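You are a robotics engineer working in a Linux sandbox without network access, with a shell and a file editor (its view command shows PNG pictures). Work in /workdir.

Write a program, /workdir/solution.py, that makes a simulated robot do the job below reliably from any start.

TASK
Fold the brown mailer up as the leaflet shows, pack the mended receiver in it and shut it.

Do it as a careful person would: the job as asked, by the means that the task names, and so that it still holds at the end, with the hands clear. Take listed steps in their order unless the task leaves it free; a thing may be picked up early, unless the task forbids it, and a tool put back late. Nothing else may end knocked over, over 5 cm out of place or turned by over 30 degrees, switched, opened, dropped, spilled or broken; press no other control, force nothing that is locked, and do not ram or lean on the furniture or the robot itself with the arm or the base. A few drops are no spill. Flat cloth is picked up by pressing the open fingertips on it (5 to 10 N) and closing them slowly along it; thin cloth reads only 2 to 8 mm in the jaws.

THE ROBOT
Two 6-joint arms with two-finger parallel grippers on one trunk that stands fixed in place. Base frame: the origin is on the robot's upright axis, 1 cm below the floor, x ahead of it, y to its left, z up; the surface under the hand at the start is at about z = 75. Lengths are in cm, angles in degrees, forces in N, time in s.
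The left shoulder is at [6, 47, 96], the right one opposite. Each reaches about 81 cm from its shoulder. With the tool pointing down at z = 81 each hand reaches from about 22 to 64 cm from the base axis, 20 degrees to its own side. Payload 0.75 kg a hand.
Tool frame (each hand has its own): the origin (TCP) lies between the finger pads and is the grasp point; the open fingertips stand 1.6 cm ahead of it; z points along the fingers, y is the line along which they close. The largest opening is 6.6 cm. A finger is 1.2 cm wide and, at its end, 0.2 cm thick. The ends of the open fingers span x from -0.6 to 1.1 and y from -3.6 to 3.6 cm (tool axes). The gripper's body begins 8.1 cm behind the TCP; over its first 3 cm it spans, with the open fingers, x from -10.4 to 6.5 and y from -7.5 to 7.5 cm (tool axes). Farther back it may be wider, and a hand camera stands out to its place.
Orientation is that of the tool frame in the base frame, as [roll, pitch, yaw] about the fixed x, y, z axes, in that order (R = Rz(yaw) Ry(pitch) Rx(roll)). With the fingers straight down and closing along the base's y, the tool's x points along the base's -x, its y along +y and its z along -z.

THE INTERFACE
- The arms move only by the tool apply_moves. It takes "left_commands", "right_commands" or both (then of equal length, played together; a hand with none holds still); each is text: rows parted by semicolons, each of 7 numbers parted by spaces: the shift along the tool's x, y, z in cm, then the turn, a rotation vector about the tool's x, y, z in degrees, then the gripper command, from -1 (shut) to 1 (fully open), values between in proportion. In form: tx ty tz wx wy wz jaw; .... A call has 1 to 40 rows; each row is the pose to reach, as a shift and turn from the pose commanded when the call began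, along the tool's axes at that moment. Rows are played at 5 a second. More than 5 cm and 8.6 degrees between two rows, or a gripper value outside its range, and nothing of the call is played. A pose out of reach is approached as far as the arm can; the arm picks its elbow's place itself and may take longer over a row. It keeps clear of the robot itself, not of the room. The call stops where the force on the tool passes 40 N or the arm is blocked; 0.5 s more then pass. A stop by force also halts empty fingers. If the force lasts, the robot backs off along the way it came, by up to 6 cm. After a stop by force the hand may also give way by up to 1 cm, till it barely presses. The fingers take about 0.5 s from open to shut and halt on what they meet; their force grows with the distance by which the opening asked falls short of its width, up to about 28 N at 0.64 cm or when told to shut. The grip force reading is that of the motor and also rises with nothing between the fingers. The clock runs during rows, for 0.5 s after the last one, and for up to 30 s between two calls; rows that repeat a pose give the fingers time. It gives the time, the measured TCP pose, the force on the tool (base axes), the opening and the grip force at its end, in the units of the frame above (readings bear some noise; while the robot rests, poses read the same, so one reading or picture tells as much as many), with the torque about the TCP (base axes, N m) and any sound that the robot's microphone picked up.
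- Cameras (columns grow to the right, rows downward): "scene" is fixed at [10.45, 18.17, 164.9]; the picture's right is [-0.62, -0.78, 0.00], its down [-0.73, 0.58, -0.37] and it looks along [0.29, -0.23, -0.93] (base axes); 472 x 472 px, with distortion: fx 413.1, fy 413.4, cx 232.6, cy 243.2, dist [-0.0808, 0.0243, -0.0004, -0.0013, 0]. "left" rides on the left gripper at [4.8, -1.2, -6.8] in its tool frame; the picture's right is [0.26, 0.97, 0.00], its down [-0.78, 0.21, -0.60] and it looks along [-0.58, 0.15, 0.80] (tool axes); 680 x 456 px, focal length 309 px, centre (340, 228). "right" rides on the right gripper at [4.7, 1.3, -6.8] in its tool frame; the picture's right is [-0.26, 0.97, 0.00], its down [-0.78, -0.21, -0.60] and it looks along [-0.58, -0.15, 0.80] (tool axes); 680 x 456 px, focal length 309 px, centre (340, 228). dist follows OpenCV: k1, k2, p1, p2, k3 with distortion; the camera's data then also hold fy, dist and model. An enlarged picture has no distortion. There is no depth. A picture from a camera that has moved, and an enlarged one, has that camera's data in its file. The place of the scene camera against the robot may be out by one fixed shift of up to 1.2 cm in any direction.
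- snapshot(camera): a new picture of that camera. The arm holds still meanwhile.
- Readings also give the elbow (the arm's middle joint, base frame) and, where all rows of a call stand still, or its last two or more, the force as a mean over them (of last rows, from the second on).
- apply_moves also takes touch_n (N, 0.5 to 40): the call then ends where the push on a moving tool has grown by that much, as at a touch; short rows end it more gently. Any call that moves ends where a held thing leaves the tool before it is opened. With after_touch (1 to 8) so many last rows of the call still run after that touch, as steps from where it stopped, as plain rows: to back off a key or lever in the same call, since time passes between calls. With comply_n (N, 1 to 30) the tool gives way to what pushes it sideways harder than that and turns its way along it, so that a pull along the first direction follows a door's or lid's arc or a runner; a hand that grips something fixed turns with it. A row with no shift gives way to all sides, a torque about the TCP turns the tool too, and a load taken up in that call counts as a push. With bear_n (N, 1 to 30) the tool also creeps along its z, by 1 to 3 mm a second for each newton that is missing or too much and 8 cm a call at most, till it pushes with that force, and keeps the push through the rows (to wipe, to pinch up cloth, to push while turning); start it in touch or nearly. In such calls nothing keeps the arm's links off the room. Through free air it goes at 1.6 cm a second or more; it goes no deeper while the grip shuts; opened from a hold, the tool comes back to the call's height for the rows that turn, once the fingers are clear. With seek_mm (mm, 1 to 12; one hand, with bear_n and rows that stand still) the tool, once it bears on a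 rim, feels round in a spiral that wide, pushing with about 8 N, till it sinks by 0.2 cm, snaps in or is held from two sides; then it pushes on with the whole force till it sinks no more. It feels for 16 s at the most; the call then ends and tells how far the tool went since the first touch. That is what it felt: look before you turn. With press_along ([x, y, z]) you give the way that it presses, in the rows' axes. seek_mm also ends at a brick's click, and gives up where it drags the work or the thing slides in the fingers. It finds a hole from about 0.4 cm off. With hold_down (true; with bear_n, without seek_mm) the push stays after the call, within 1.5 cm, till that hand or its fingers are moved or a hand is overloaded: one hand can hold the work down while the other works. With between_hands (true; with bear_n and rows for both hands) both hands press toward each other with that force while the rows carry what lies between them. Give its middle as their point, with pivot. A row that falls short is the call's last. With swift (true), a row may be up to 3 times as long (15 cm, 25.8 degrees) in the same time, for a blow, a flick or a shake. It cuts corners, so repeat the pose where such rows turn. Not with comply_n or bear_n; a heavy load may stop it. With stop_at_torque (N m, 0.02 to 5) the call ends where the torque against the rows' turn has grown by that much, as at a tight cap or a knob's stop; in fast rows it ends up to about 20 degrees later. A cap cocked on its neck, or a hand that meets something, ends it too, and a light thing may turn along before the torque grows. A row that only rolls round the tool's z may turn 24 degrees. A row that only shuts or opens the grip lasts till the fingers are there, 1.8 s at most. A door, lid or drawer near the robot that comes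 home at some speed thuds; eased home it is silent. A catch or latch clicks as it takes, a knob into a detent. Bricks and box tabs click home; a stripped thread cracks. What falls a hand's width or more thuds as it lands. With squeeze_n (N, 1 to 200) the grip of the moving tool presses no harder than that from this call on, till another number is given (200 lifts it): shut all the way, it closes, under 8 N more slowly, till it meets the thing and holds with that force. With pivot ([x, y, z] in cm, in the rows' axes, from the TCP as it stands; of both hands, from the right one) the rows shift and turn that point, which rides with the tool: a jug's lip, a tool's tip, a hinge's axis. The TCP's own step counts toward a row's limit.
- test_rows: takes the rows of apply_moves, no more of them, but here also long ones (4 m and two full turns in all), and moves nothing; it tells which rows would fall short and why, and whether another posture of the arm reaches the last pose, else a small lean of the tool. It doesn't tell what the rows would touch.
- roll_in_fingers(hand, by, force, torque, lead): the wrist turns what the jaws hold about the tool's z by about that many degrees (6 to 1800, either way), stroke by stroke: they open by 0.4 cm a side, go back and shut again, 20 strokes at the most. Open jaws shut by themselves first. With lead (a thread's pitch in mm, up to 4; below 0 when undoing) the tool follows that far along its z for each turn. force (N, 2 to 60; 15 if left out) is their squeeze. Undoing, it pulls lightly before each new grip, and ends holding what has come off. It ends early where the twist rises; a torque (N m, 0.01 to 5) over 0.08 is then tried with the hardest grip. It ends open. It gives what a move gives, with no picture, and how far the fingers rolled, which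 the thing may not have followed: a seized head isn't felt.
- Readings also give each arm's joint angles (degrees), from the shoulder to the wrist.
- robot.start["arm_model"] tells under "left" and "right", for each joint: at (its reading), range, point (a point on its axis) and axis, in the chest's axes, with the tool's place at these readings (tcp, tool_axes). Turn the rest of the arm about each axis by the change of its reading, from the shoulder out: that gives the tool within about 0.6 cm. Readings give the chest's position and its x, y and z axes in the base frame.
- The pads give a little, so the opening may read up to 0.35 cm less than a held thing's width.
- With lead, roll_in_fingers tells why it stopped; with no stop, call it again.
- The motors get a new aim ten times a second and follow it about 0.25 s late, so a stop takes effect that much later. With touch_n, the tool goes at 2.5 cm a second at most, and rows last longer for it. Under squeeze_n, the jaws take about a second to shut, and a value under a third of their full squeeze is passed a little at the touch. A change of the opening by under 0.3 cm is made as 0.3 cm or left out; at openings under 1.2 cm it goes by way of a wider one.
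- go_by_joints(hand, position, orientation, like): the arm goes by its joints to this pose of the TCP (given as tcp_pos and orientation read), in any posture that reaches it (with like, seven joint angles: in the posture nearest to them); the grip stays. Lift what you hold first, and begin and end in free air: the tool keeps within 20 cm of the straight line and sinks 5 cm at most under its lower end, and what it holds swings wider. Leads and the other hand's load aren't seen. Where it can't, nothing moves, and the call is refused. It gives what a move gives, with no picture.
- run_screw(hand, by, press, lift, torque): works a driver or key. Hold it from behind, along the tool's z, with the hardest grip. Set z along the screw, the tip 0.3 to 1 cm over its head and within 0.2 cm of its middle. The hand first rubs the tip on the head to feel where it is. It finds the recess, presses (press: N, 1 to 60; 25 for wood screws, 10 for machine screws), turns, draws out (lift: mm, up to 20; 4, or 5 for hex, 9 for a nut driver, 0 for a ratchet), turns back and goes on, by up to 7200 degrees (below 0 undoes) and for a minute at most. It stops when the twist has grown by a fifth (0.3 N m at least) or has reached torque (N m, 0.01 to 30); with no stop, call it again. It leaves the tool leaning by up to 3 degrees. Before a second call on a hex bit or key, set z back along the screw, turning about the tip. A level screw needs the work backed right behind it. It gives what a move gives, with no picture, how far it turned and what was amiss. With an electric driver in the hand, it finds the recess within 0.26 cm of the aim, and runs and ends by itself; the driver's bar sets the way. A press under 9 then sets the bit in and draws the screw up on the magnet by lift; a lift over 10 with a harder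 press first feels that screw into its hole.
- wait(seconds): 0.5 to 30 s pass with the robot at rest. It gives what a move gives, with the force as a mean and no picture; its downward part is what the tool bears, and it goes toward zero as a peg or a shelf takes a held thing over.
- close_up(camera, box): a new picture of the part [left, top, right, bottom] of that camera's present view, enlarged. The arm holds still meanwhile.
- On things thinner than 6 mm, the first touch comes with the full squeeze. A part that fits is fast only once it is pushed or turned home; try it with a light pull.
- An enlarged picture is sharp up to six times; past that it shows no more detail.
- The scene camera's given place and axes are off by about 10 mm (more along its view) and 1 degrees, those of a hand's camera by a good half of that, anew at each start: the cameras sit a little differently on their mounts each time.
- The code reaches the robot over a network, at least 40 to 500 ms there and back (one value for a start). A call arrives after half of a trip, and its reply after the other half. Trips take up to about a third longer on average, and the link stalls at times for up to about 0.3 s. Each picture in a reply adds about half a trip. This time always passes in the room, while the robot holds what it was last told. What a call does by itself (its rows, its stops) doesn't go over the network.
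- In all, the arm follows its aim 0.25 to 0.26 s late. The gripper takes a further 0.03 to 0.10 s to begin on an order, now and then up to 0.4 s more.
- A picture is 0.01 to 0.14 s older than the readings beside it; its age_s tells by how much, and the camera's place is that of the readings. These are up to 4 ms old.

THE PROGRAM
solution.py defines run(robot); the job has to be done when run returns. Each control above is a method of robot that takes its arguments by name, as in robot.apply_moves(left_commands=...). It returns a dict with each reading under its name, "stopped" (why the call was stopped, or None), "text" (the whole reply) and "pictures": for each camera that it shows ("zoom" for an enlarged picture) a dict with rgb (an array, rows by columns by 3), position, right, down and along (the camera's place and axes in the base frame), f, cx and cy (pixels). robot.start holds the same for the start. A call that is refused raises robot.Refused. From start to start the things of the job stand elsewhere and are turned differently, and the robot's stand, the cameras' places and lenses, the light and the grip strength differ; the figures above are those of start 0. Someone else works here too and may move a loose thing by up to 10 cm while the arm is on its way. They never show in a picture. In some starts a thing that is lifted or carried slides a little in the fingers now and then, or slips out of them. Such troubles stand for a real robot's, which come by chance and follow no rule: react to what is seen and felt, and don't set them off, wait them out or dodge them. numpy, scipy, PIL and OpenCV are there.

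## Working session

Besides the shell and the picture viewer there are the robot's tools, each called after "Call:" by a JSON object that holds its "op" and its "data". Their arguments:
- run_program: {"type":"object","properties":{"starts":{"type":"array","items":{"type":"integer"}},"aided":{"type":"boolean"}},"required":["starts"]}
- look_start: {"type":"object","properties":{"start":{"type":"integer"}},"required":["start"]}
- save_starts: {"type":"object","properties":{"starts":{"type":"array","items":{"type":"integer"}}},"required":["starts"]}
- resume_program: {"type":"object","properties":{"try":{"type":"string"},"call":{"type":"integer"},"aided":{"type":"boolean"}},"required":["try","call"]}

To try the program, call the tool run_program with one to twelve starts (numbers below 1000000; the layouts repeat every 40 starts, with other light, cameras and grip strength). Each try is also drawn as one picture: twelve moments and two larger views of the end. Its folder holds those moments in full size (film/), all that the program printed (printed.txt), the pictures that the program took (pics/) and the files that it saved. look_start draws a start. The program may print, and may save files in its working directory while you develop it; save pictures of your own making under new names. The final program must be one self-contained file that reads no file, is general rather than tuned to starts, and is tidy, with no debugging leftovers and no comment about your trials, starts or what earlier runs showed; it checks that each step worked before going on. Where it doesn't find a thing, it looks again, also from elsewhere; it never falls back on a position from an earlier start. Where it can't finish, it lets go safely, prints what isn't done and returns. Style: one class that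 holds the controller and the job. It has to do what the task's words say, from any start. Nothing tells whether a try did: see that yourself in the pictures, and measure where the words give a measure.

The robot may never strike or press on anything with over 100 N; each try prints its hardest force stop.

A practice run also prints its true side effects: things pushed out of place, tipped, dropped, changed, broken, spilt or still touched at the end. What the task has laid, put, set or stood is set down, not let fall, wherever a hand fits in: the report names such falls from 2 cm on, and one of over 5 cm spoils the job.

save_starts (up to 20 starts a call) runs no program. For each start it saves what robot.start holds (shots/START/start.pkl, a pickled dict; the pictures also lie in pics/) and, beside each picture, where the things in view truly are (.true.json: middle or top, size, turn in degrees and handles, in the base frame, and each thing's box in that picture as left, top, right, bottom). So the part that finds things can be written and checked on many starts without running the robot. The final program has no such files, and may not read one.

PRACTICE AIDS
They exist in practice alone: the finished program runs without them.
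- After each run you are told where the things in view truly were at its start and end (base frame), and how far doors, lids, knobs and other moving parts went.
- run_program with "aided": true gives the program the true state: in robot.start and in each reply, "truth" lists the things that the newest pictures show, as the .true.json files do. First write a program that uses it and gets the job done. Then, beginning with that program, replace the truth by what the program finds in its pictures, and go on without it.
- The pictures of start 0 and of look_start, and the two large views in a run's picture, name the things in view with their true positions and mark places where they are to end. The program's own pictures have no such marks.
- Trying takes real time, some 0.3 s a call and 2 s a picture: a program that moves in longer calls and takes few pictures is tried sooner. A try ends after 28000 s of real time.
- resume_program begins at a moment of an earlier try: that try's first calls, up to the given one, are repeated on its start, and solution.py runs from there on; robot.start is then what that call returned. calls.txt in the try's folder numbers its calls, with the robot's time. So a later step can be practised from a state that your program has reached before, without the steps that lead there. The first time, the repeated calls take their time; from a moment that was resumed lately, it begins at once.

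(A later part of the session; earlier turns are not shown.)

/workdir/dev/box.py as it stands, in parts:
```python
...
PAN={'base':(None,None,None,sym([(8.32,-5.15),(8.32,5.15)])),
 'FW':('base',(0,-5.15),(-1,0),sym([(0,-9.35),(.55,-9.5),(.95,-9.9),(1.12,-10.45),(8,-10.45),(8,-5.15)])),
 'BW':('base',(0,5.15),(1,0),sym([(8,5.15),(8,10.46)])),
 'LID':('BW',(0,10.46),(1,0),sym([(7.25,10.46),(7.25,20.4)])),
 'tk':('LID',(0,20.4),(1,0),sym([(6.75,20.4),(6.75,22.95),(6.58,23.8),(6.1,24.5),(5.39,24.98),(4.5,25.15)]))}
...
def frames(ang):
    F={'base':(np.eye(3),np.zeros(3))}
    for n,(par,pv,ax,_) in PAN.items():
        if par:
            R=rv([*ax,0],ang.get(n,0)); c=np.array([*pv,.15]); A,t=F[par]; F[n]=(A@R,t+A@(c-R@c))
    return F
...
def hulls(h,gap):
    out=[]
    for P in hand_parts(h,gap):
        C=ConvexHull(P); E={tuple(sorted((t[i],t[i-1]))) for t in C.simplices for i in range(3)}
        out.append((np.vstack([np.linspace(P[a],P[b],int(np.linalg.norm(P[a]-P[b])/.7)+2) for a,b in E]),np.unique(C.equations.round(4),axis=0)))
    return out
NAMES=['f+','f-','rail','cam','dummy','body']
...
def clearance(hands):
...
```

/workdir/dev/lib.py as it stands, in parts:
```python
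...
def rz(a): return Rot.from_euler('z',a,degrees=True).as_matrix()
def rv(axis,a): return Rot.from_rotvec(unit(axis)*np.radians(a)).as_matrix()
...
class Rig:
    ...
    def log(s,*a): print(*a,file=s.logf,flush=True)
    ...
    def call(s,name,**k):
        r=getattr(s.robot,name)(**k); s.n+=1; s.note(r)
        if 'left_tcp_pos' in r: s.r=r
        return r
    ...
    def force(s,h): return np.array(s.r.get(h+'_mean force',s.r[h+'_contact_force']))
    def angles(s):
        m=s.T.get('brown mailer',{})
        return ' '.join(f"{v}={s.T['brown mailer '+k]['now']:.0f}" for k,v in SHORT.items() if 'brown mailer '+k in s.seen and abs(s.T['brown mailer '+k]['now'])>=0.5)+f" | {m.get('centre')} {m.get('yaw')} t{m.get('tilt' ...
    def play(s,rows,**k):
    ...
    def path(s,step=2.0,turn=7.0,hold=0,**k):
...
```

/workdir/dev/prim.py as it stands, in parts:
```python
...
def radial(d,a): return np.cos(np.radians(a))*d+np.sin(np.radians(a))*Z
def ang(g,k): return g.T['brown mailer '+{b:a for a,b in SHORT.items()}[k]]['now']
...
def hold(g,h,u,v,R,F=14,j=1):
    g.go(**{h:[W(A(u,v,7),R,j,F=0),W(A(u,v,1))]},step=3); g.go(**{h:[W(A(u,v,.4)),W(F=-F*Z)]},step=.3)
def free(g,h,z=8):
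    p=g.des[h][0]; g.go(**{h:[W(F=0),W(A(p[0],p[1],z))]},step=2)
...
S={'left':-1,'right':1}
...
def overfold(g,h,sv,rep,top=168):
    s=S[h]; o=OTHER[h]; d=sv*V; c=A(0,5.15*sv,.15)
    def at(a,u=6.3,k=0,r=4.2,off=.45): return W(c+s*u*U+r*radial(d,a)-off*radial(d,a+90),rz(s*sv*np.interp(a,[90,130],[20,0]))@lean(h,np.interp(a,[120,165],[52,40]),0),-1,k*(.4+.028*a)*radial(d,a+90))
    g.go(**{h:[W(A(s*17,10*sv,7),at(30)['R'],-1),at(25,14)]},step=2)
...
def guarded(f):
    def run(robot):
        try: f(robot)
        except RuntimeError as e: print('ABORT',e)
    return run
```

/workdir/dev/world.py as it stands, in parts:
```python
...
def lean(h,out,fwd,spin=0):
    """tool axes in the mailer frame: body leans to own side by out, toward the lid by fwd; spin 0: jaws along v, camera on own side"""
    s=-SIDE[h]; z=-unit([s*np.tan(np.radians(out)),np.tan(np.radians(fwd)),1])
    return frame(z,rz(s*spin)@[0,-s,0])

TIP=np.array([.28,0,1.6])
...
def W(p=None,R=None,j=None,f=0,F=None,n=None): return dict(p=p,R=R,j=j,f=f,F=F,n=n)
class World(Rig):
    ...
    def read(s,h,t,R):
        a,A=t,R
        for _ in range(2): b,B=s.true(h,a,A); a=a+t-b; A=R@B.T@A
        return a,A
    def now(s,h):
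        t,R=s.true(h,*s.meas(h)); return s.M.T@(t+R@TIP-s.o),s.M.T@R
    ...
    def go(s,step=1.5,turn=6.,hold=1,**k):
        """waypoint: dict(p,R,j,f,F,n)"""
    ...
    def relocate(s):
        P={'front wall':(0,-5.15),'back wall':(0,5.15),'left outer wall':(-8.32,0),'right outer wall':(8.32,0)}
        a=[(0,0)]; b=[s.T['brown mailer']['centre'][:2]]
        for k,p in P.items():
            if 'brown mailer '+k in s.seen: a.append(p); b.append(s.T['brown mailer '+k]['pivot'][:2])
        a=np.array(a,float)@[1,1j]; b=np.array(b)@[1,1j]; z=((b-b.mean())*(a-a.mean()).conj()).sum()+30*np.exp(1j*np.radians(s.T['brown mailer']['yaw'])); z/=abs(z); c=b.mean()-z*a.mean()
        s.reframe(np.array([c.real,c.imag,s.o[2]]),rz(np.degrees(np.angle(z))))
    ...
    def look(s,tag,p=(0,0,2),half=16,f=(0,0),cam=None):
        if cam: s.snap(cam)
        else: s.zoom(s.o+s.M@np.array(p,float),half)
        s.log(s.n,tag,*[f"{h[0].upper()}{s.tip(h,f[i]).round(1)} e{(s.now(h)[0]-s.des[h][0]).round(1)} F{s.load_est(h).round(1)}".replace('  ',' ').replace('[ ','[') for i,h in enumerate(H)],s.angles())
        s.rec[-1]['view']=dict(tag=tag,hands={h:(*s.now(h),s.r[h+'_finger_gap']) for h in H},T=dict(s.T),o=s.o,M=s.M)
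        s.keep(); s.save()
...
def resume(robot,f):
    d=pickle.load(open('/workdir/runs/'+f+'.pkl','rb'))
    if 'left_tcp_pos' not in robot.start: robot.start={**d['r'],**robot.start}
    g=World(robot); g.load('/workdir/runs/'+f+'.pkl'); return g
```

Call:
{"op": "resume_program", "data": {"try": "020_start21", "call": 10, "aided": true}}

```text
start 21: the program crashed; ended at 75 s after 27 calls; force stops 0; side effects: post box front is still touched; picture: runs/038_start21/film.png
truly, at the start (base frame, cm): brown mailer middle [37.2, 6.4, 74.3], turned -95.0 degrees; mended receiver middle [53.9, -18.9, 75.3], turned -1.0 degrees; brown mailer inside top [37.6, 6.4, 74.4], turned -95.0 degrees; brown mailer left front ear middle [30.4, 17.2, 74.3], turned to -0.0 degrees (shut 90.0, open 0.0); brown mailer left outer wall middle [38.1, 17.4, 74.3], turned to -0.0 degrees (shut 90.0, open 0.0); brown mailer front wall middle [29.4, 7.1, 74.3], turned to 0.0 degrees (shut 90.0, open 0.0); brown mailer left wall top middle [38.4, 20.3, 74.3], turned to -0.0 degrees (shut 90.0, open 0.0); brown mailer left inner wall middle [38.6, 23.2, 74.3], turned to -0.0 degrees (shut 90.0, open 0.0); brown mailer left back ear middle [45.7, 15.9, 74.3], turned to 0.0 degrees (shut 90.0, open 0.0); brown mailer back wall middle [45.0, 5.7, 74.3], turned to -0.0 degrees (shut 90.0, open 0.0); brown mailer right front ear middle [28.7, -3.1, 74.3], turned to -0.0 degrees (shut 90.0, open 0.0); brown mailer right outer wall middle [36.3, -4.6, 74.3], turned to -0.0 degrees (shut 90.0, open 0.0); brown mailer right inner wall middle [35.8, -10.4, 74.3], turned to -0.0 degrees (shut 90.0, open 0.0); brown mailer right wall top middle [36.0, -7.5, 74.3], turned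 to -0.0 degrees (shut 90.0, open 0.0); brown mailer left lid wing middle [53.4, 14.2, 74.3], turned to 0.0 degrees (shut 90.0, open 0.0); brown mailer right back ear middle [44.0, -4.4, 74.3], turned to 0.0 degrees (shut 90.0, open 0.0)
truly, at the end (base frame, cm): brown mailer middle [36.0, 0.6, 74.3], turned -89.0 degrees; mended receiver middle [53.9, -18.9, 75.3], turned -1.0 degrees; brown mailer inside top [36.4, 0.7, 74.4], turned -89.0 degrees; brown mailer front wall middle [28.2, 0.5, 74.3], turned to -0.0 degrees (shut 90.0, open 0.0); brown mailer right front ear middle [28.5, -9.7, 74.3], turned to 0.0 degrees (shut 90.0, open 0.0); brown mailer right outer wall middle [36.1, -10.4, 74.3], turned to 0.0 degrees (shut 90.0, open 0.0); brown mailer right back ear middle [42.9, -9.4, 76.3], turned to 15.5 degrees (shut 90.0, open 0.0); brown mailer right inner wall middle [36.2, -16.2, 74.3], turned to -0.0 degrees (shut 90.0, open 0.0); brown mailer right lid wing middle [49.3, -8.3, 80.8], turned to 1.3 degrees (shut 90.0, open 0.0); brown mailer right wall top middle [36.2, -13.3, 74.3], turned to 0.6 degrees (shut 90.0, open 0.0); brown mailer left front ear middle [28.2, 10.8, 74.3], turned to 0.0 degrees (shut 90.0, open 0.0); brown mailer back wall middle [43.2, 0.7, 75.9], turned to 38.8 degrees (shut 90.0, open 0.0); brown mailer left outer wall middle [35.8, 11.6, 74.3], turned to 0.0 degrees (shut 90.0, open 0.0); brown mailer left wall top middle [35.8, 14.6, 74.3], turned to 0.3 degrees (shut 90.0, open 0.0); brown mailer lid middle [49.1, 0.8, 80.7], turned to 0.2 degrees (shut 90.0, open 0.0); brown mailer left back ear middle [42.9, 11.0, 75.8], turned to 0.0 degrees (shut 90.0, open 0.0)
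truly, parts that move: brown mailer left front ear turns from 90 (shut) to 0 (open) degrees: -0 at the start, -0 to -0 on the way, 0 at the end; brown mailer left outer wall turns from 90 (shut) to 0 (open) degrees: -0 at the start, -0 to -0 on the way, 0 at the end; brown mailer front wall turns from 90 (shut) to 0 (open) degrees: 0 at the start, 0 to 0 on the way, -0 at the end; brown mailer left wall top turns from 90 (shut) to 0 (open) degrees: -0 at the start, -0 to 0.3 on the way, 0.3 at the end; brown mailer left inner wall turns from 90 (shut) to 0 (open) degrees: -0 at the start, -0 to -0 on the way, -0 at the end; brown mailer left back ear turns from 90 (shut) to 0 (open) degrees: 0 at the start, 0 to 0 on the way, 0 at the end; brown mailer back wall turns from 90 (shut) to 0 (open) degrees: -0 at the start, -0 to 88.1 on the way, 38.8 at the end; brown mailer right front ear turns from 90 (shut) to 0 (open) degrees: -0 at the start, -0 to -0 on the way, 0 at the end
Traceback (most recent call last):
  File "/workdir/dev/prim.py", line 110, in run
    try: f(robot)
         ~^^^^^^^
  File "solution.py", line 14, in run
    overfold(g,h,1,rep)
    ~~~~~~~~^^^^^^^^^^^
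  File "/workdir/dev/prim.py", line 99, in overfold
    g.go(**{h:[W(A(s*17,10*sv,7),at(30)['R'],-1),at(25,14)]},step=2)
    ~~~~^^^^^^^^^^^^^^^^^^^^^^^^^^^^^^^^^^^^^^^^^^^^^^^^^^^^^^^^^^^^
  File "/workdir/dev/world.py", line 64, in go
    if t.get('f'): p=p-R[:,1]*t['f']*(j+1)*1.65
       ~~~~~^^^^^
ValueError: The truth value of an array with more than one element is ambiguous. Use a.any() or a.all()
```

```bash
cd /workdir && ./show 4 400 | tail -n +8
```

```text
15 [ 0.5  0.1 -0.4] BW=8 rbe=29 RT=1 | [35.9, 0.7, 74.3] -89.0 t0
25 [ 0.7  0.2 -0.6] BW=15 rbe=34 RT=1 | [35.9, 0.7, 74.3] -89.0 t0
40 [ 0.8  0.2 -0.6] BW=30 rbe=34 RT=1 | [35.9, 0.7, 74.3] -89.0 t0
55 [ 0.9  0.3 -0.5] BW=46 rbe=28 RT=1 | [35.9, 0.7, 74.3] -89.0 t0
70 [ 1.   0.4 -0.5] BW=61 rbe=24 RT=1 | [35.9, 0.7, 74.3] -89.0 t0
85 [ 1.   0.5 -0.3] BW=77 rbe=22 RT=1 | [35.9, 0.7, 74.3] -89.0 t0
95 [ 1.   0.4 -0.3] BW=88 rbe=21 RT=1 | [35.9, 0.7, 74.3] -89.0 t0
31 up L[-1.8 -1.3 0.5] e[0.2 -0.1 0.1] F[2.7  2. -19.2] R[9. 2.3 4. ] e[1.  0.4 -0.3] F[-3.4 -3.2 -4.7] BW=88 rbe=21 RT=1 | [35.9, 0.7, 74.3] -89.0 t0
out [-0.  -0.1 -0.1] BW=39 rbe=16 RT=1 rw=1 | [35.9, 0.7, 74.3] -89.0 t0
35 A L[-1.8 -1.3 8.1] e[0.2 -0.1 0.1] F[-1.9 -0.8 1.9] R[17.9 7.  9.1] e[-0.1 -0.  0.1] F[1. -1.1 -1.2] BW=39 rbe=16 RT=1 rw=1 | [36.0, 0.6, 74.3] -89.0 t0
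    ~~~~^^^^^^^^^^^^^^^^^^^^^^^^^^^^^^^^^^^^^^^^^^^^^^^^^^^^^^^^^^^^
  File "/workdir/dev/world.py", line 64, in go
    if t.get('f'): p=p-R[:,1]*t['f']*(j+1)*1.65
       ~~~~~^^^^^
ValueError: The truth value of an array with more than one element is ambiguous. Use a.any() or a.all()
```

```bash
cd /workdir && sed -i 's/,0),-1,k\*(.4+.028\*a)/,0),-1,0,k*(.4+.028*a)/' dev/prim.py && cat > solution.py <<'E'
import sys; sys.path.insert(0,'/workdir/dev')
from prim import *
@guarded
def run(robot):
    g=resume(robot,'038_start21/state35'); g.relocate()
    h='right'
    def rep(t):
        e=g.now(h)[0]-g.des[h][0]; g.log(t,e.round(1),g.angles())
        if np.linalg.norm(e)>2: g.look('off'); raise RuntimeError('off')
    hold(g,'left',5,-8.5,lean('left',48,0,0),8,-1)
    overfold(g,h,1,rep)
E
python3 - <<'E'
s=open('/workdir/dev/prim.py').read()
s=s.replace("except RuntimeError as e: print('ABORT',e)","except Exception as e:\n            import traceback; print('ABORT',repr(e),[f'{t.name}:{t.lineno}' for t in traceback.extract_tb(e.__traceback__)])")
open('/workdir/dev/prim.py','w').write(s)
s=open('/workdir/dev/lib.py').read()
s=s.replace("['now'])>=0.5","['now'])>=1.5")
open('/workdir/dev/lib.py','w').write(s)
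E
```

```text
(no output)
```

Call:
{"op": "resume_program", "data": {"try": "038_start21", "call": 35, "aided": true}}

```text
start 21: the program ran to its end; ended at 89 s after 11 calls; force stops 0; side effects: post box front is still touched; picture: runs/039_start21/film.png
truly, at the start (base frame, cm): brown mailer middle [37.2, 6.4, 74.3], turned -95.0 degrees; mended receiver middle [53.9, -18.9, 75.3], turned -1.0 degrees; brown mailer inside top [37.6, 6.4, 74.4], turned -95.0 degrees; brown mailer left front ear middle [30.4, 17.2, 74.3], turned to -0.0 degrees (shut 90.0, open 0.0); brown mailer left outer wall middle [38.1, 17.4, 74.3], turned to -0.0 degrees (shut 90.0, open 0.0); brown mailer front wall middle [29.4, 7.1, 74.3], turned to 0.0 degrees (shut 90.0, open 0.0); brown mailer left wall top middle [38.4, 20.3, 74.3], turned to -0.0 degrees (shut 90.0, open 0.0); brown mailer left inner wall middle [38.6, 23.2, 74.3], turned to -0.0 degrees (shut 90.0, open 0.0); brown mailer left back ear middle [45.7, 15.9, 74.3], turned to 0.0 degrees (shut 90.0, open 0.0); brown mailer back wall middle [45.0, 5.7, 74.3], turned to -0.0 degrees (shut 90.0, open 0.0); brown mailer right front ear middle [28.7, -3.1, 74.3], turned to -0.0 degrees (shut 90.0, open 0.0); brown mailer right outer wall middle [36.3, -4.6, 74.3], turned to -0.0 degrees (shut 90.0, open 0.0); brown mailer right inner wall middle [35.8, -10.4, 74.3], turned to -0.0 degrees (shut 90.0, open 0.0); brown mailer right wall top middle [36.0, -7.5, 74.3], turned to -0.0 degrees (shut 90.0, open 0.0); brown mailer left lid wing middle [53.4, 14.2, 74.3], turned to 0.0 degrees (shut 90.0, open 0.0); brown mailer right back ear middle [44.0, -4.4, 74.3], turned to 0.0 degrees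 (shut 90.0, open 0.0)
truly, at the end (base frame, cm): brown mailer middle [34.1, 2.6, 74.3], turned -77.0 degrees; mended receiver middle [53.9, -18.9, 75.3], turned -1.0 degrees; brown mailer inside top [34.5, 2.7, 74.4], turned -77.0 degrees; brown mailer front wall middle [26.5, 0.8, 74.3], turned to -0.0 degrees (shut 90.0, open 0.0); brown mailer right outer wall middle [36.6, -8.2, 74.3], turned to 0.9 degrees (shut 90.0, open 0.0); brown mailer right back ear middle [42.3, -5.5, 77.0], turned to 42.4 degrees (shut 90.0, open 0.0); brown mailer right front ear middle [28.9, -9.1, 74.3], turned to 0.0 degrees (shut 90.0, open 0.0); brown mailer right wall top middle [37.2, -11.1, 74.4], turned to 0.6 degrees (shut 90.0, open 0.0); brown mailer right inner wall middle [37.9, -13.9, 74.4], turned to -0.0 degrees (shut 90.0, open 0.0); brown mailer back wall middle [41.2, 4.2, 76.0], turned to 39.1 degrees (shut 90.0, open 0.0); brown mailer right lid wing middle [49.1, -3.4, 80.7], turned to -0.5 degrees (shut 90.0, open 0.0); brown mailer left front ear middle [24.4, 10.8, 74.3], turned to 0.0 degrees (shut 90.0, open 0.0); brown mailer lid middle [47.0, 5.5, 80.7], turned to -0.6 degrees (shut 90.0, open 0.0); brown mailer left outer wall middle [31.7, 13.3, 74.3], turned to 0.9 degrees (shut 90.0, open 0.0); brown mailer left wall top middle [31.0, 16.2, 74.4], turned to 0.3 degrees (shut 90.0, open 0.0); brown mailer left back ear middle [38.8, 14.1, 75.9], turned to 0.0 degrees (shut 90.0, open 0.0)
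truly, parts that move: brown mailer left front ear turns from 90 (shut) to 0 (open) degrees: -0 at the start, -0 to -0 on the way, 0 at the end; brown mailer left outer wall turns from 90 (shut) to 0 (open) degrees: -0 at the start, -0 to 1 on the way, 0.9 at the end; brown mailer front wall turns from 90 (shut) to 0 (open) degrees: 0 at the start, 0 to 3.6 on the way, -0 at the end; brown mailer left wall top turns from 90 (shut) to 0 (open) degrees: -0 at the start, -0 to 0.3 on the way, 0.3 at the end; brown mailer left inner wall turns from 90 (shut) to 0 (open) degrees: -0 at the start, -0 to -0 on the way, -0 at the end; brown mailer left back ear turns from 90 (shut) to 0 (open) degrees: 0 at the start, 0 to 0 on the way, 0 at the end; brown mailer back wall turns from 90 (shut) to 0 (open) degrees: -0 at the start, -0 to 88.1 on the way, 39.1 at the end; brown mailer right front ear turns from 90 (shut) to 0 (open) degrees: -0 at the start, -0 to -0 on the way, 0 at the end
ABORT RuntimeError('off') ['run:110', 'run:11', 'overfold:101', 'rep:9']
```

```bash
cd /workdir && ./show 4 400
```

```text
runs/039_start21
behind [0.9 0.6 0.2] FW=2 BW=44 rbe=23 rw=-2 | [35.5, 1.3, 74.4] -85.0 t2
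65 [0.7 0.7 0.1] FW=2 BW=52 rbe=30 LID=-2 rw=-6 | [35.3, 1.5, 74.5] -84.0 t2
80 [0.7 0.8 0.3] FW=4 BW=62 rbe=35 LID=-4 rw=-12 | [35.2, 1.5, 74.6] -84.0 t4
95 [-0.3 -1.1 -0.1] FW=2 BW=56 rbe=77 | [34.1, 2.6, 74.5] -77.0 t2
110 [-0.8 -1.8 -0.1] BW=39 rbe=57 | [34.1, 2.6, 74.3] -77.0 t0
125 [-0.8 -1.9 -0.4] BW=39 rbe=42 | [34.1, 2.6, 74.3] -77.0 t0
46 off L[5.2 -8.4 0.7] e[0.2 0.1 0.3] F[-2.9 -1.1 -5.9] R[5.5 1.2 3.4] e[-0.8 -1.9 -0.4] F[-0.7 0.6 -1.6] BW=39 rbe=42 | [34.1, 2.6, 74.3] -77.0 t0
ABORT RuntimeError('off') ['run:110', 'run:11', 'overfold:101', 'rep:9']
```

```bash
cd /workdir && cat >> dev/box.py <<'E'
import cv2
@functools.lru_cache(None)
def cloud(n):
    P=np.array(PAN[n][3],float); out=[np.linspace(a,b,int(np.linalg.norm(a-b)/.25)+2) for a,b in zip(P,np.roll(P,-1,0))]
    G=np.stack(np.meshgrid(*[np.arange(P[:,i].min(),P[:,i].max(),.35) for i in (0,1)]),-1).reshape(-1,2)
    out.append(np.array([g for g in G if cv2.pointPolygonTest(P.astype(np.float32),tuple(g),False)>0]).reshape(-1,2))
    Q=np.vstack(out); return np.column_stack([Q,np.full(len(Q),.15)])
def card_clear(h,p,R,gap,ang,lim=.8):
    out=[]
    for n,(A,t) in frames(ang).items():
        Q=cloud(n)@A.T+t; q=(Q-p)@R
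        for i,(_,e) in enumerate(hulls(h,round(gap*10)/10)):
            D=(q@e[:,:3].T+e[:,3]).max(1)-.15
            if D.min()<lim: out.append((round(float(D.min()),2),n,NAMES[i],round(float(-q[D.argmin(),2]),1)))
    for i,(P,_) in enumerate(hulls(h,round(gap*10)/10)):
        z=(P@R.T+p)[:,2].min()
        if z<lim: out.append((round(float(z),2),'table',NAMES[i],0))
    return ' '.join(f'{n}/{a}@{d}:{c}' for c,n,a,d in sorted(out))
E
cat >> dev/prim.py <<'E'
def check(h,w,angs,o=A(35.5,1,74.1),M=rz(-90),lim=.8):
    R=w['R']; j=w['j']; p=w['p']-R[:,1]*w['f']*(j+1)*1.65; q=ik(h,o+M@p-M@R@TIP,M@R)
    return f"{h[0]} q{None if q is None else q.round(0)} "+box.card_clear(h,p,R,(j+1)*3.3,angs,lim)
def wall_grip(h,sv,a,j,psi=40,back=0,F=0):
    s=S[h]; d=sv*V; R=rv(np.cross(d,Z),a-90)@lean(h,90-psi,0)
    return W(A(6.6*s,5.15*sv,.15)+4.0*radial(d,a)-back*R[:,2],R,j,0,F)
def wall_press(h,sv,a,k=0,off=.45,u=4,r=4.2):
    s=S[h]; d=sv*V; R=rv(np.cross(d,Z),np.interp(a,[90,165],[-35,20]))@lean(h,25,0)
    return W(A(u*s,5.15*sv,.15)+r*radial(d,a)-off*radial(d,a+90),R,-1,0,-k*Z)
E
cat > tmp/t1.py <<'E'
import sys; sys.path.insert(0,'/workdir/dev')
from prim import *
for sv,n in ((1,'BW'),(-1,'FW')):
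  for b in (5,2.5,0): print(b,check('right',wall_grip('right',sv,46,0,back=b),{n:39,'rbe':15,'rfe':15}))
  for a in (46,70,90,110,135): print(a,check('right',wall_grip('right',sv,a,-.9),{n:a}))
  for a in (90,110,135,150,168): print(a,check('left',wall_press('left',sv,a),{n:a}))
  w=wall_grip('right',sv,135,-.9); x=wall_press('left',sv,135); print(box.clearance({'right':(w['p'],w['R'],.3),'left':(x['p'],x['R'],0)}))
E
python3 tmp/t1.py
```

```text
5 r q[ 23.  59.  64.  63.  80. -72.] rw/f-@3.6:0.5
2.5 r q[ 26.  60.  65.  65.  78. -72.] rw/f-@6.9:0.61 BW/f-@-0.8:0.79 LID/f-@-0.7:0.79
0 r q[ 28.  62.  64.  66.  76. -72.] rw/rail@9.6:0.07 rw/f-@9.1:0.73
46 r q[ 28.  62.  64.  66.  76. -72.] BW/f+@-0.1:-0.0 BW/f-@-0.1:-0.0 rw/rail@9.5:0.04 LID/f+@1.2:0.08 LID/f-@1.2:0.08 rbe/f+@1.3:0.09 rbe/f-@1.3:0.09 rw/f+@1.4:0.1 rw/f-@1.4:0.1
70 r q[ 32.  47.  86.  69.  55. -96.] BW/f+@-0.1:-0.0 BW/f-@-0.1:-0.0 rw/rail@9.5:0.04 LID/f+@1.2:0.08 LID/f-@1.2:0.08 rbe/f+@1.3:0.09 rbe/f-@1.3:0.09 rw/f+@1.4:0.1 rw/f-@1.4:0.1
90 r q[  36.   39.  101.   84.   39. -124.] BW/f+@-0.1:-0.0 BW/f-@-0.1:-0.0 rw/rail@9.5:0.04 LID/f+@1.2:0.08 LID/f-@1.2:0.08 rbe/f+@1.3:0.09 rbe/f-@1.3:0.09 rw/f+@1.4:0.1 rw/f-@1.4:0.1
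110 r q[  41.   36.  113.  121.   30. -172.] BW/f+@-0.1:-0.0 BW/f-@-0.1:-0.0 rw/rail@9.5:0.04 LID/f+@1.2:0.08 LID/f-@1.2:0.08 rbe/f+@1.3:0.09 rbe/f-@1.3:0.09 rw/f+@1.4:0.1 rw/f-@1.4:0.1
135 r q[ 49.  39. 122. 167.  45. 132.] BW/f+@-0.1:-0.0 BW/f-@-0.1:-0.0 rw/rail@9.5:0.04 LID/f+@1.2:0.08 LID/f-@1.2:0.08 rbe/f+@1.3:0.09 rbe/f-@1.3:0.09 rw/f+@1.4:0.1 rw/f-@1.4:0.1
90 l q[ 36.  61.  51.  41.  84. -57.] tk/rail@10.0:-0.28 BW/f-@-0.0:0.01 BW/f+@-0.3:0.13 LID/f-@1.1:0.19 LID/rail@9.3:0.21 lw/rail@9.3:0.25 lw/f-@3.0:0.58
110 l q[ 39.  48.  72.  36.  64. -63.] BW/f-@-0.1:0.01 BW/f+@-0.3:0.14 LID/f-@1.0:0.29 tk/rail@9.2:0.45 lw/rail@8.8:0.74
135 l q[ 45.  38.  91.  31.  38. -67.] BW/f-@-0.1:0.0 BW/f+@-0.2:0.14 LID/f-@0.8:0.38
150 l q[ 50.  35.  99.  25.  23. -64.] BW/f-@-0.1:-0.01 BW/f+@-0.3:0.11 LID/f-@0.8:0.44
168 l q[ 54.  35. 106.  -2.   8. -39.] BW/f-@-0.1:-0.0 BW/f+@-0.1:0.09 LID/f-@0.6:0.53 base/f+@-0.8:0.67 base/f-@-0.9:0.77
(np.float64(1.1522838201440198), 'right rail/table')
5 r q[  66.   29.  144. -174.   56.  128.] 
2.5 r q[  65.   33.  139. -174.   54.  127.] FW/f+@-0.8:0.79
0 r q[  65.   36.  134. -174.   52.  127.] 
46 r q[  65.   36.  134. -174.   52.  127.] FW/f+@-0.0:-0.0 FW/f-@-0.0:-0.0 rfe/f+@1.3:0.09 rfe/f-@1.3:0.09
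70 r q[ 54.  30. 129. 150.  33. 168.] FW/f+@-0.0:-0.0 FW/f-@-0.0:-0.0 rfe/f+@1.3:0.09 rfe/f-@1.3:0.09
90 r q[  46.   31.  120.  108.   34. -143.] FW/f+@-0.0:-0.0 FW/f-@-0.0:-0.0 rfe/f+@1.3:0.09 rfe/f-@1.3:0.09
110 r q[  39.   37.  109.   85.   47. -111.] FW/f+@-0.0:-0.0 FW/f-@-0.0:-0.0 rfe/f+@1.3:0.09 rfe/f-@1.3:0.09
135 r q[ 34.  50.  93.  75.  67. -86.] FW/f+@-0.0:-0.0 FW/f-@-0.0:-0.0 rfe/f+@1.3:0.09 rfe/f-@1.3:0.09
90 l q[  69.   28.  120. -104.   20.   70.] FW/f+@0.0:0.02 FW/f-@-0.2:0.1
110 l q[ 61.  27. 114. -27.   9.  -8.] FW/f+@-0.0:0.02 FW/f-@-0.3:0.11
135 l q[ 52.  32. 103.  31.  28. -64.] FW/f+@-0.1:0.01 FW/f-@-0.3:0.12
150 l q[ 47.  37.  95.  37.  41. -68.] FW/f+@-0.1:0.01 FW/f-@-0.3:0.13
168 l q[ 43.  44.  85.  40.  53. -68.] FW/f+@-0.1:-0.01 FW/f-@-0.3:0.11 base/f+@-0.9:0.71 base/f-@-0.9:0.71
(np.float64(1.1522838201440198), 'right rail/table')
```

```bash
cd /workdir && cat >> dev/prim.py <<'E'
def mix(a,keys,Rs): return Slerp(keys,Rot.from_matrix(Rs))(np.clip(a,keys[0],keys[-1])).as_matrix()
def wall_push(h,sv,a,k=0,off=.2,u=6.7,r=4.1,back=0,ar=None):
    s=S[h]; d=sv*V; ar=a if ar is None else ar
    flat=lambda a:rv(np.cross(d,Z),a-90)@lean(h,55,0)
    R=mix(ar,[30,90,125,168],[flat(32),flat(80),rz(50*s*sv)@lean(h,42,0),rz(65*s*sv)@lean(h,20,0)])
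    M=k*.28*(.44*a+6)/r
    return W(A(u*s,5.15*sv,.15)+r*radial(d,a)-off*radial(d,a+90)-back*R[:,2],R,1,-s*sv,M*(radial(d,a+90)-np.interp(a,[120,160],[.7,.3])*radial(d,a)))
E
cat > tmp/t1.py <<'E'
import sys; sys.path.insert(0,'/workdir/dev')
from prim import *
for sv,n in ((1,'BW'),(-1,'FW')):
  ex={} if sv>0 else {'BW':88}
  for b in (6,3,0): print(b,check('right',wall_push('right',sv,28,back=b),{n:39,'rbe':15,'rfe':15,**ex}))
  for a in (40,70,90,105,120,135,150,168): print(a,check('right',wall_push('right',sv,a),{n:a,**ex}))
E
python3 tmp/t1.py
```

```text
6 r q[ 21.  62.  64.  70.  88. -64.] 
3 r q[ 24.  63.  65.  72.  85. -65.] 
0 r q[ 27.  63.  65.  74.  82. -65.] table/rail@0:0.54 table/f-@0:0.65 BW/f-@-0.8:0.68 rw/rail@9.0:0.7
40 r q[ 28.  58.  73.  73.  77. -73.] BW/f-@-0.1:0.04 LID/f-@1.1:0.13 rbe/f-@1.1:0.13 rw/f-@1.2:0.15 rw/rail@8.9:0.66
70 r q[ 32.  45.  93.  77.  58. -99.] BW/f-@-0.2:0.01 rbe/f-@0.9:0.13 LID/f-@0.9:0.25 rw/f-@1.2:0.29 rw/rail@9.0:0.7
90 r q[  35.   39.  105.   88.   47. -122.] BW/f-@-0.2:0.01 rbe/f-@0.9:0.11 LID/f-@0.9:0.33 rw/f-@1.2:0.38 rw/rail@8.9:0.63
105 r q[  34.   42.   94.   65.   57. -120.] BW/f-@-0.1:0.04 LID/f-@0.4:0.42 rbe/f-@0.6:0.46 rw/f-@1.0:0.73
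120 r q[  35.   47.   82.   48.   69. -123.] BW/f-@-0.1:0.01 LID/f-@0.2:0.39 rbe/f-@0.2:0.7
135 r q[  38.   47.   78.   38.   71. -124.] BW/f-@-0.2:0.01 LID/f-@0.0:0.48 rbe/f-@0.1:0.7
150 r q[  41.   46.   79.   30.   68. -123.] BW/f-@-0.2:0.03 LID/f-@-0.1:0.53 rbe/f-@0.1:0.71
168 r q[  45.   46.   79.   21.   64. -121.] BW/f-@-0.1:-0.02 LID/f-@-0.3:0.49 RO/f+@-0.7:0.6 base/f-@-0.7:0.61 rbe/f-@0.1:0.76 RT/f+@-0.7:0.77
6 r q[  65.   35.  148. -174.   74.  117.] 
3 r q[  64.   37.  141. -175.   71.  117.] 
0 r q[  64.   40.  135. -175.   67.  117.] table/rail@0:0.54 table/f+@0:0.65 FW/f+@-0.8:0.68
40 r q[ 60.  36. 135. 178.  59. 125.] FW/f+@-0.1:0.04 rfe/f+@1.1:0.13
70 r q[ 50.  31. 128. 148.  40. 162.] FW/f+@-0.1:0.02 rfe/f+@0.9:0.13
90 r q[  43.   32.  121.  121.   38. -164.] FW/f+@-0.1:0.0 rfe/f+@0.9:0.11
105 r q[  50.   29.  125.  152.   26. -170.] FW/f+@-0.1:0.04 rfe/f+@0.6:0.46
120 r q[  57.   28.  123. -154.   16.  161.] FW/f+@-0.1:0.03 rfe/f+@0.2:0.7
135 r q[ 59.  28. 118. -94.  13. 113.] FW/f+@-0.1:-0.0 rfe/f+@0.1:0.7
150 r q[ 58.  30. 111. -46.  17.  69.] FW/f+@-0.2:0.03 rfe/f+@0.1:0.71
168 r q[ 57.  34. 103. -23.  28.  50.] tk/dummy@12.3:-0.32 FW/f+@-0.1:-0.01 base/f+@-0.7:0.58 RO/f-@-0.8:0.61 LID/dummy@11.3:0.66 rfe/f+@0.1:0.76 RT/f-@-0.7:0.77
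```

```bash
cd /workdir && cat > solution.py <<'E'
import sys; sys.path.insert(0,'/workdir/dev')
from prim import *
@guarded
def run(robot):
    g=resume(robot,'038_start21/state35'); g.relocate()
    h='right'
    def rep(t):
        e=g.now(h)[0]-g.des[h][0]; g.log(t,e.round(1),g.angles(),g.force('left'))
        if np.linalg.norm(e)>2: g.look('off'); raise RuntimeError('off')
    hold(g,'left',-15,0,lean('left',35,0),18,1)
    g.go(right=[wall_push(h,1,28,back=9),wall_push(h,1,28,back=4)],step=2); g.go(right=wall_push(h,1,28),step=.8); rep('in')
    for a in (45,60,75,90,105,120,135,150,160,168):
        g.go(right=wall_push(h,1,a,min(1,(a-39)/50)),step=.5,hold=0); rep(a)
    g.look('top')
    g.go(right=[wall_push(h,1,a,(a-88)/80) for a in (150,130,110,90)]+[wall_push(h,1,75)],step=.8); rep('rel')
    g.go(right=wall_push(h,1,75,back=9)); free(g,'left'); g.look('done')
E
```

```text
(no output)
```

Call:
{"op": "resume_program", "data": {"try": "038_start21", "call": 35, "aided": true}}

```text
start 21: the program ran to its end; ended at 81 s after 6 calls; force stops 0; side effects: post box left inner is still touched; post receiver is still touched; picture: runs/040_start21/film.png
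truly, at the start (base frame, cm): brown mailer middle [37.2, 6.4, 74.3], turned -95.0 degrees; mended receiver middle [53.9, -18.9, 75.3], turned -1.0 degrees; brown mailer inside top [37.6, 6.4, 74.4], turned -95.0 degrees; brown mailer left front ear middle [30.4, 17.2, 74.3], turned to -0.0 degrees (shut 90.0, open 0.0); brown mailer left outer wall middle [38.1, 17.4, 74.3], turned to -0.0 degrees (shut 90.0, open 0.0); brown mailer front wall middle [29.4, 7.1, 74.3], turned to 0.0 degrees (shut 90.0, open 0.0); brown mailer left wall top middle [38.4, 20.3, 74.3], turned to -0.0 degrees (shut 90.0, open 0.0); brown mailer left inner wall middle [38.6, 23.2, 74.3], turned to -0.0 degrees (shut 90.0, open 0.0); brown mailer left back ear middle [45.7, 15.9, 74.3], turned to 0.0 degrees (shut 90.0, open 0.0); brown mailer back wall middle [45.0, 5.7, 74.3], turned to -0.0 degrees (shut 90.0, open 0.0); brown mailer right front ear middle [28.7, -3.1, 74.3], turned to -0.0 degrees (shut 90.0, open 0.0); brown mailer right outer wall middle [36.3, -4.6, 74.3], turned to -0.0 degrees (shut 90.0, open 0.0); brown mailer right inner wall middle [35.8, -10.4, 74.3], turned to -0.0 degrees (shut 90.0, open 0.0); brown mailer right wall top middle [36.0, -7.5, 74.3], turned to -0.0 degrees (shut 90.0, open 0.0); brown mailer left lid wing middle [53.4, 14.2, 74.3], turned to 0.0 degrees (shut 90.0, open 0.0); brown mailer right back ear middle [44.0, -4.4, 74.3], turned to 0.0 degrees (shut 90.0, open 0.0)
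truly, at the end (base frame, cm): brown mailer middle [36.1, 0.6, 74.3], turned -89.0 degrees; mended receiver middle [53.1, -15.8, 75.3], turned -2.0 degrees; brown mailer inside top [36.5, 0.6, 74.4], turned -89.0 degrees; brown mailer left inner wall middle [35.8, 17.5, 74.3], turned to 0.4 degrees (shut 90.0, open 0.0); brown mailer left wall top middle [35.8, 14.6, 74.3], turned to -0.4 degrees (shut 90.0, open 0.0); brown mailer right lid wing middle [49.4, -8.3, 80.8], turned to 1.3 degrees (shut 90.0, open 0.0); brown mailer left outer wall middle [35.9, 11.6, 74.3], turned to -0.0 degrees (shut 90.0, open 0.0); brown mailer right back ear middle [43.0, -9.4, 76.3], turned to 15.5 degrees (shut 90.0, open 0.0); brown mailer left back ear middle [43.0, 10.9, 75.8], turned to 0.0 degrees (shut 90.0, open 0.0); brown mailer lid middle [49.2, 0.8, 80.7], turned to 0.2 degrees (shut 90.0, open 0.0); brown mailer left front ear middle [28.2, 10.7, 74.3], turned to 0.0 degrees (shut 90.0, open 0.0); brown mailer back wall middle [43.3, 0.7, 75.9], turned to 38.8 degrees (shut 90.0, open 0.0); brown mailer right outer wall middle [36.2, -10.4, 74.3], turned to 0.0 degrees (shut 90.0, open 0.0); brown mailer right wall top middle [36.3, -13.4, 74.3], turned to 0.6 degrees (shut 90.0, open 0.0); brown mailer tuck flap middle [54.9, 0.9, 85.3], turned to -0.0 degrees (shut 90.0, open 0.0); brown mailer right inner wall middle [36.3, -16.3, 74.3], turned to -0.0 degrees (shut 90.0, open 0.0)
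truly, parts that move: brown mailer left front ear turns from 90 (shut) to 0 (open) degrees: -0 at the start, -0 to -0 on the way, 0 at the end; brown mailer left outer wall turns from 90 (shut) to 0 (open) degrees: -0 at the start, -0 to -0 on the way, -0 at the end; brown mailer front wall turns from 90 (shut) to 0 (open) degrees: 0 at the start, 0 to 0 on the way, 0 at the end; brown mailer left wall top turns from 90 (shut) to 0 (open) degrees: -0 at the start, -0.4 to 0.3 on the way, -0.4 at the end; brown mailer left inner wall turns from 90 (shut) to 0 (open) degrees: -0 at the start, -0 to 0.4 on the way, 0.4 at the end; brown mailer left back ear turns from 90 (shut) to 0 (open) degrees: 0 at the start, 0 to 0 on the way, 0 at the end; brown mailer back wall turns from 90 (shut) to 0 (open) degrees: -0 at the start, -0 to 38.8 on the way, 38.8 at the end; brown mailer right front ear turns from 90 (shut) to 0 (open) degrees: -0 at the start, -0 to -0 on the way, -0 at the end
ABORT RuntimeError('off') ['run:110', 'run:11', 'rep:9']
```

```bash
cd /workdir && ./show 4 400
```

```text
runs/040_start21
  clearance 39 0.5 right rail/table
in [0.9 1.8 1.8] BW=39 rbe=16 | [36.1, 0.6, 74.3] -89.0 t0 [-4.   5.3 31.8]
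41 off L[-14.9  0.2  0.5] e[0.1 0.2 0.1] F[-3.3 -3. -17.2] R[7.6 9. 6.5] e[0.9 1.8 1.8] F[0.1 -3.8 -6.1] BW=39 rbe=16 | [36.1, 0.6, 74.3] -89.0 t0
ABORT RuntimeError('off') ['run:110', 'run:11', 'rep:9']
```

```bash
cd /workdir && cat > solution.py <<'E'
import sys; sys.path.insert(0,'/workdir/dev')
from prim import *
@guarded
def run(robot):
    g=resume(robot,'038_start21/state35'); g.relocate()
    h='left'; o='right'
    def rep(t):
        e=g.now(h)[0]-g.des[h][0]; g.log(t,e.round(1),g.angles(),g.force(o))
        if np.linalg.norm(e)>2: g.look('off'); raise RuntimeError('off')
    g.go(left=W(A(-18,6,9),lean(h,45,0)),step=3)
    hold(g,o,15,0,lean(o,35,0),16,1)
    g.go(left=[wall_push(h,1,28,back=9),wall_push(h,1,28,back=4)],step=2); g.go(left=wall_push(h,1,28),step=.8); rep('in')
    for a in (45,60,75,90,105,120,135,150,160,168):
        g.go(left=wall_push(h,1,a,min(1,(a-39)/50)),step=.5,hold=0); rep(a)
    g.look('top')
    g.go(left=[wall_push(h,1,a,(a-88)/80) for a in (150,130,110,90)]+[wall_push(h,1,75)],step=.8); rep('rel')
    g.go(left=wall_push(h,1,75,back=9)); free(g,o); g.look('done')
E
```

```text
(no output)
```

Call:
{"op": "resume_program", "data": {"try": "038_start21", "call": 35, "aided": true}}

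```text
start 21: the program ran to its end; ended at 107 s after 21 calls; force stops 0; side effects: none; picture: runs/041_start21/film.png
truly, at the start (base frame, cm): brown mailer middle [37.2, 6.4, 74.3], turned -95.0 degrees; mended receiver middle [53.9, -18.9, 75.3], turned -1.0 degrees; brown mailer inside top [37.6, 6.4, 74.4], turned -95.0 degrees; brown mailer left front ear middle [30.4, 17.2, 74.3], turned to -0.0 degrees (shut 90.0, open 0.0); brown mailer left outer wall middle [38.1, 17.4, 74.3], turned to -0.0 degrees (shut 90.0, open 0.0); brown mailer front wall middle [29.4, 7.1, 74.3], turned to 0.0 degrees (shut 90.0, open 0.0); brown mailer left wall top middle [38.4, 20.3, 74.3], turned to -0.0 degrees (shut 90.0, open 0.0); brown mailer left inner wall middle [38.6, 23.2, 74.3], turned to -0.0 degrees (shut 90.0, open 0.0); brown mailer left back ear middle [45.7, 15.9, 74.3], turned to 0.0 degrees (shut 90.0, open 0.0); brown mailer back wall middle [45.0, 5.7, 74.3], turned to -0.0 degrees (shut 90.0, open 0.0); brown mailer right front ear middle [28.7, -3.1, 74.3], turned to -0.0 degrees (shut 90.0, open 0.0); brown mailer right outer wall middle [36.3, -4.6, 74.3], turned to -0.0 degrees (shut 90.0, open 0.0); brown mailer right inner wall middle [35.8, -10.4, 74.3], turned to -0.0 degrees (shut 90.0, open 0.0); brown mailer right wall top middle [36.0, -7.5, 74.3], turned to -0.0 degrees (shut 90.0, open 0.0); brown mailer left lid wing middle [53.4, 14.2, 74.3], turned to 0.0 degrees (shut 90.0, open 0.0); brown mailer right back ear middle [44.0, -4.4, 74.3], turned to 0.0 degrees (shut 90.0, open 0.0)
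truly, at the end (base frame, cm): brown mailer middle [35.7, 0.9, 74.3], turned -88.0 degrees; mended receiver middle [53.9, -18.9, 75.3], turned -1.0 degrees; brown mailer inside top [36.1, 0.9, 74.4], turned -88.0 degrees; brown mailer left lid wing middle [43.1, 10.2, 84.3], turned to 0.0 degrees (shut 90.0, open 0.0); brown mailer right inner wall middle [36.4, -16.0, 74.3], turned to 0.5 degrees (shut 90.0, open 0.0); brown mailer right wall top middle [36.3, -13.1, 74.3], turned to -0.6 degrees (shut 90.0, open 0.0); brown mailer left back ear middle [41.2, 11.3, 76.7], turned to -1.1 degrees (shut 90.0, open 0.0); brown mailer right lid wing middle [43.8, -8.0, 84.3], turned to 1.3 degrees (shut 90.0, open 0.0); brown mailer right outer wall middle [36.2, -10.1, 74.3], turned to 0.1 degrees (shut 90.0, open 0.0); brown mailer right back ear middle [41.9, -9.1, 76.7], turned to 0.0 degrees (shut 90.0, open 0.0); brown mailer left wall top middle [35.2, 14.8, 74.3], turned to 0.3 degrees (shut 90.0, open 0.0); brown mailer left inner wall middle [35.1, 17.7, 74.3], turned to -0.0 degrees (shut 90.0, open 0.0); brown mailer right front ear middle [28.5, -9.6, 74.3], turned to 1.0 degrees (shut 90.0, open 0.0); brown mailer left outer wall middle [35.3, 11.8, 74.3], turned to 0.1 degrees (shut 90.0, open 0.0); brown mailer lid middle [43.4, 1.1, 84.2], turned to 0.3 degrees (shut 90.0, open 0.0); brown mailer tuck flap middle [45.2, 1.2, 91.3], turned to -0.0 degrees (shut 90.0, open 0.0)
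truly, parts that move: brown mailer left front ear turns from 90 (shut) to 0 (open) degrees: -0 at the start, -0 to 1.4 on the way, 1.4 at the end; brown mailer left outer wall turns from 90 (shut) to 0 (open) degrees: -0 at the start, -0 to 1.4 on the way, 0.1 at the end; brown mailer front wall turns from 90 (shut) to 0 (open) degrees: 0 at the start, 0 to 0 on the way, 0 at the end; brown mailer left wall top turns from 90 (shut) to 0 (open) degrees: -0 at the start, -0 to 0.3 on the way, 0.3 at the end; brown mailer left inner wall turns from 90 (shut) to 0 (open) degrees: -0 at the start, -0 to -0 on the way, -0 at the end; brown mailer left back ear turns from 90 (shut) to 0 (open) degrees: 0 at the start, -6.7 to 0 on the way, -1.1 at the end; brown mailer back wall turns from 90 (shut) to 0 (open) degrees: -0 at the start, -0 to 139.8 on the way, 75.6 at the end; brown mailer right front ear turns from 90 (shut) to 0 (open) degrees: -0 at the start, -0 to 1 on the way, 1 at the end
```

```bash
cd /workdir && ./show 4 400
```

```text
runs/041_start21
  clearance 40 0.5 left rail/table
in [ 0.1 -0.1 -0.1] BW=39 rbe=16 | [36.2, 0.8, 74.3] -90.0 t0 [-3.9 -5.3 30.7]
45 [-0.1  0.   0.1] BW=45 rbe=16 | [36.2, 0.8, 74.6] -90.0 t2 [-4.6 -6.6 32.1]
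60 [-0.1  0.   0.2] BW=60 rbe=16 | [36.2, 0.8, 74.7] -89.0 t2 [-4.7 -5.7 33.6]
75 [-0.2 -0.1  0. ] BW=75 rbe=16 | [36.1, 0.8, 74.6] -89.0 t1 [-4.3 -4.7 31.4]
90 [-0.3  0.1 -0.2] BW=85 rbe=16 | [35.9, 0.9, 74.4] -88.0 t1 [-4.3 -3.6 29.7]
105 [-0.1 -0.1 -0.3] BW=100 rbe=15 | [35.8, 0.9, 74.3] -88.0 t0 [-3.2 -4.1 29.8]
120 [-0.1  0.  -0.3] BW=115 rbe=15 RO=-6 RT=3 RI=2 | [35.8, 0.9, 74.5] -88.0 t1 [-3.6 -3.1 30.3]
135 [-0.   0.  -0.2] BW=131 rbe=6 RO=-4 RT=2 RI=2 | [35.8, 0.9, 74.4] -88.0 t1 [-2.4 -3.5 31. ]
150 [0.  0.5 0.4] BW=135 rbe=3 RO=-3 | [35.8, 0.9, 74.4] -88.0 t1 [-3.4 -4.6 30. ]
160 [0.1 0.7 0.9] BW=138 lbe=-3 rbe=-2 | [35.8, 0.9, 74.3] -88.0 t0 [-4.5 -3.6 29.3]
168 [0.2 1.  1.2] BW=140 lbe=-6 rbe=-6 | [35.8, 0.9, 74.3] -88.0 t0 [-4.1 -3.5 29.5]
52 top L[-9.5 0.7 2.4] e[0.2 1. 1.2] F[-1.  -1.7 -13.6] R[14.6 0.  0.7] e[-0.4 0.  0.3] F[6.5 -4.9 -15.6] BW=140 lbe=-7 rbe=-6 | [35.8, 0.9, 74.3] -88.0 t0
rel [-0.3 -0.  -0.1] BW=76 | [35.8, 0.9, 74.3] -88.0 t0 [-3.9 -4.  30. ]
56 done L[-14.  5.2 10.1] e[0.1 -0.1 0. ] F[-0.6 -0.2 0.8] R[14.8 -0.2 8.1] e[-0.2 -0.2 0.1] F[0. 1. 5.]  | [35.7, 0.9, 74.3] -88.0 t0
```

```bash
cd /workdir && cat > solution.py <<'E'
import sys; sys.path.insert(0,'/workdir/dev')
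from prim import *
@guarded
def run(robot):
    g=resume(robot,'041_start21/state52')
    h='left'; o='right'
    def rep(t):
        e=g.now(h)[0]-g.des[h][0]; g.log(t,e.round(1),ang(g,'BW'),g.angles(),g.force(h),g.r['clock'])
    def down(top,F=0):
        g.go(left=[wall_push(h,1,a,(a-70)/65) for a in (80,95,110,125,top)],step=.6); 
        if F: g.go(left=W(F=g.F[h]-F*Z))
        rep('top')
    def up(): g.go(left=[wall_push(h,1,a,(a-70)/70) for a in (135,120,105,90)]+[wall_push(h,1,66)],step=.8,hold=4); rep('rel')
    g.call('wait',seconds=30); rep('waited'); up()
    g.call('wait',seconds=30); rep('waited')
    down(135); up(); down(135); up(); down(160,12); up()
E
```

```text
(no output)
```

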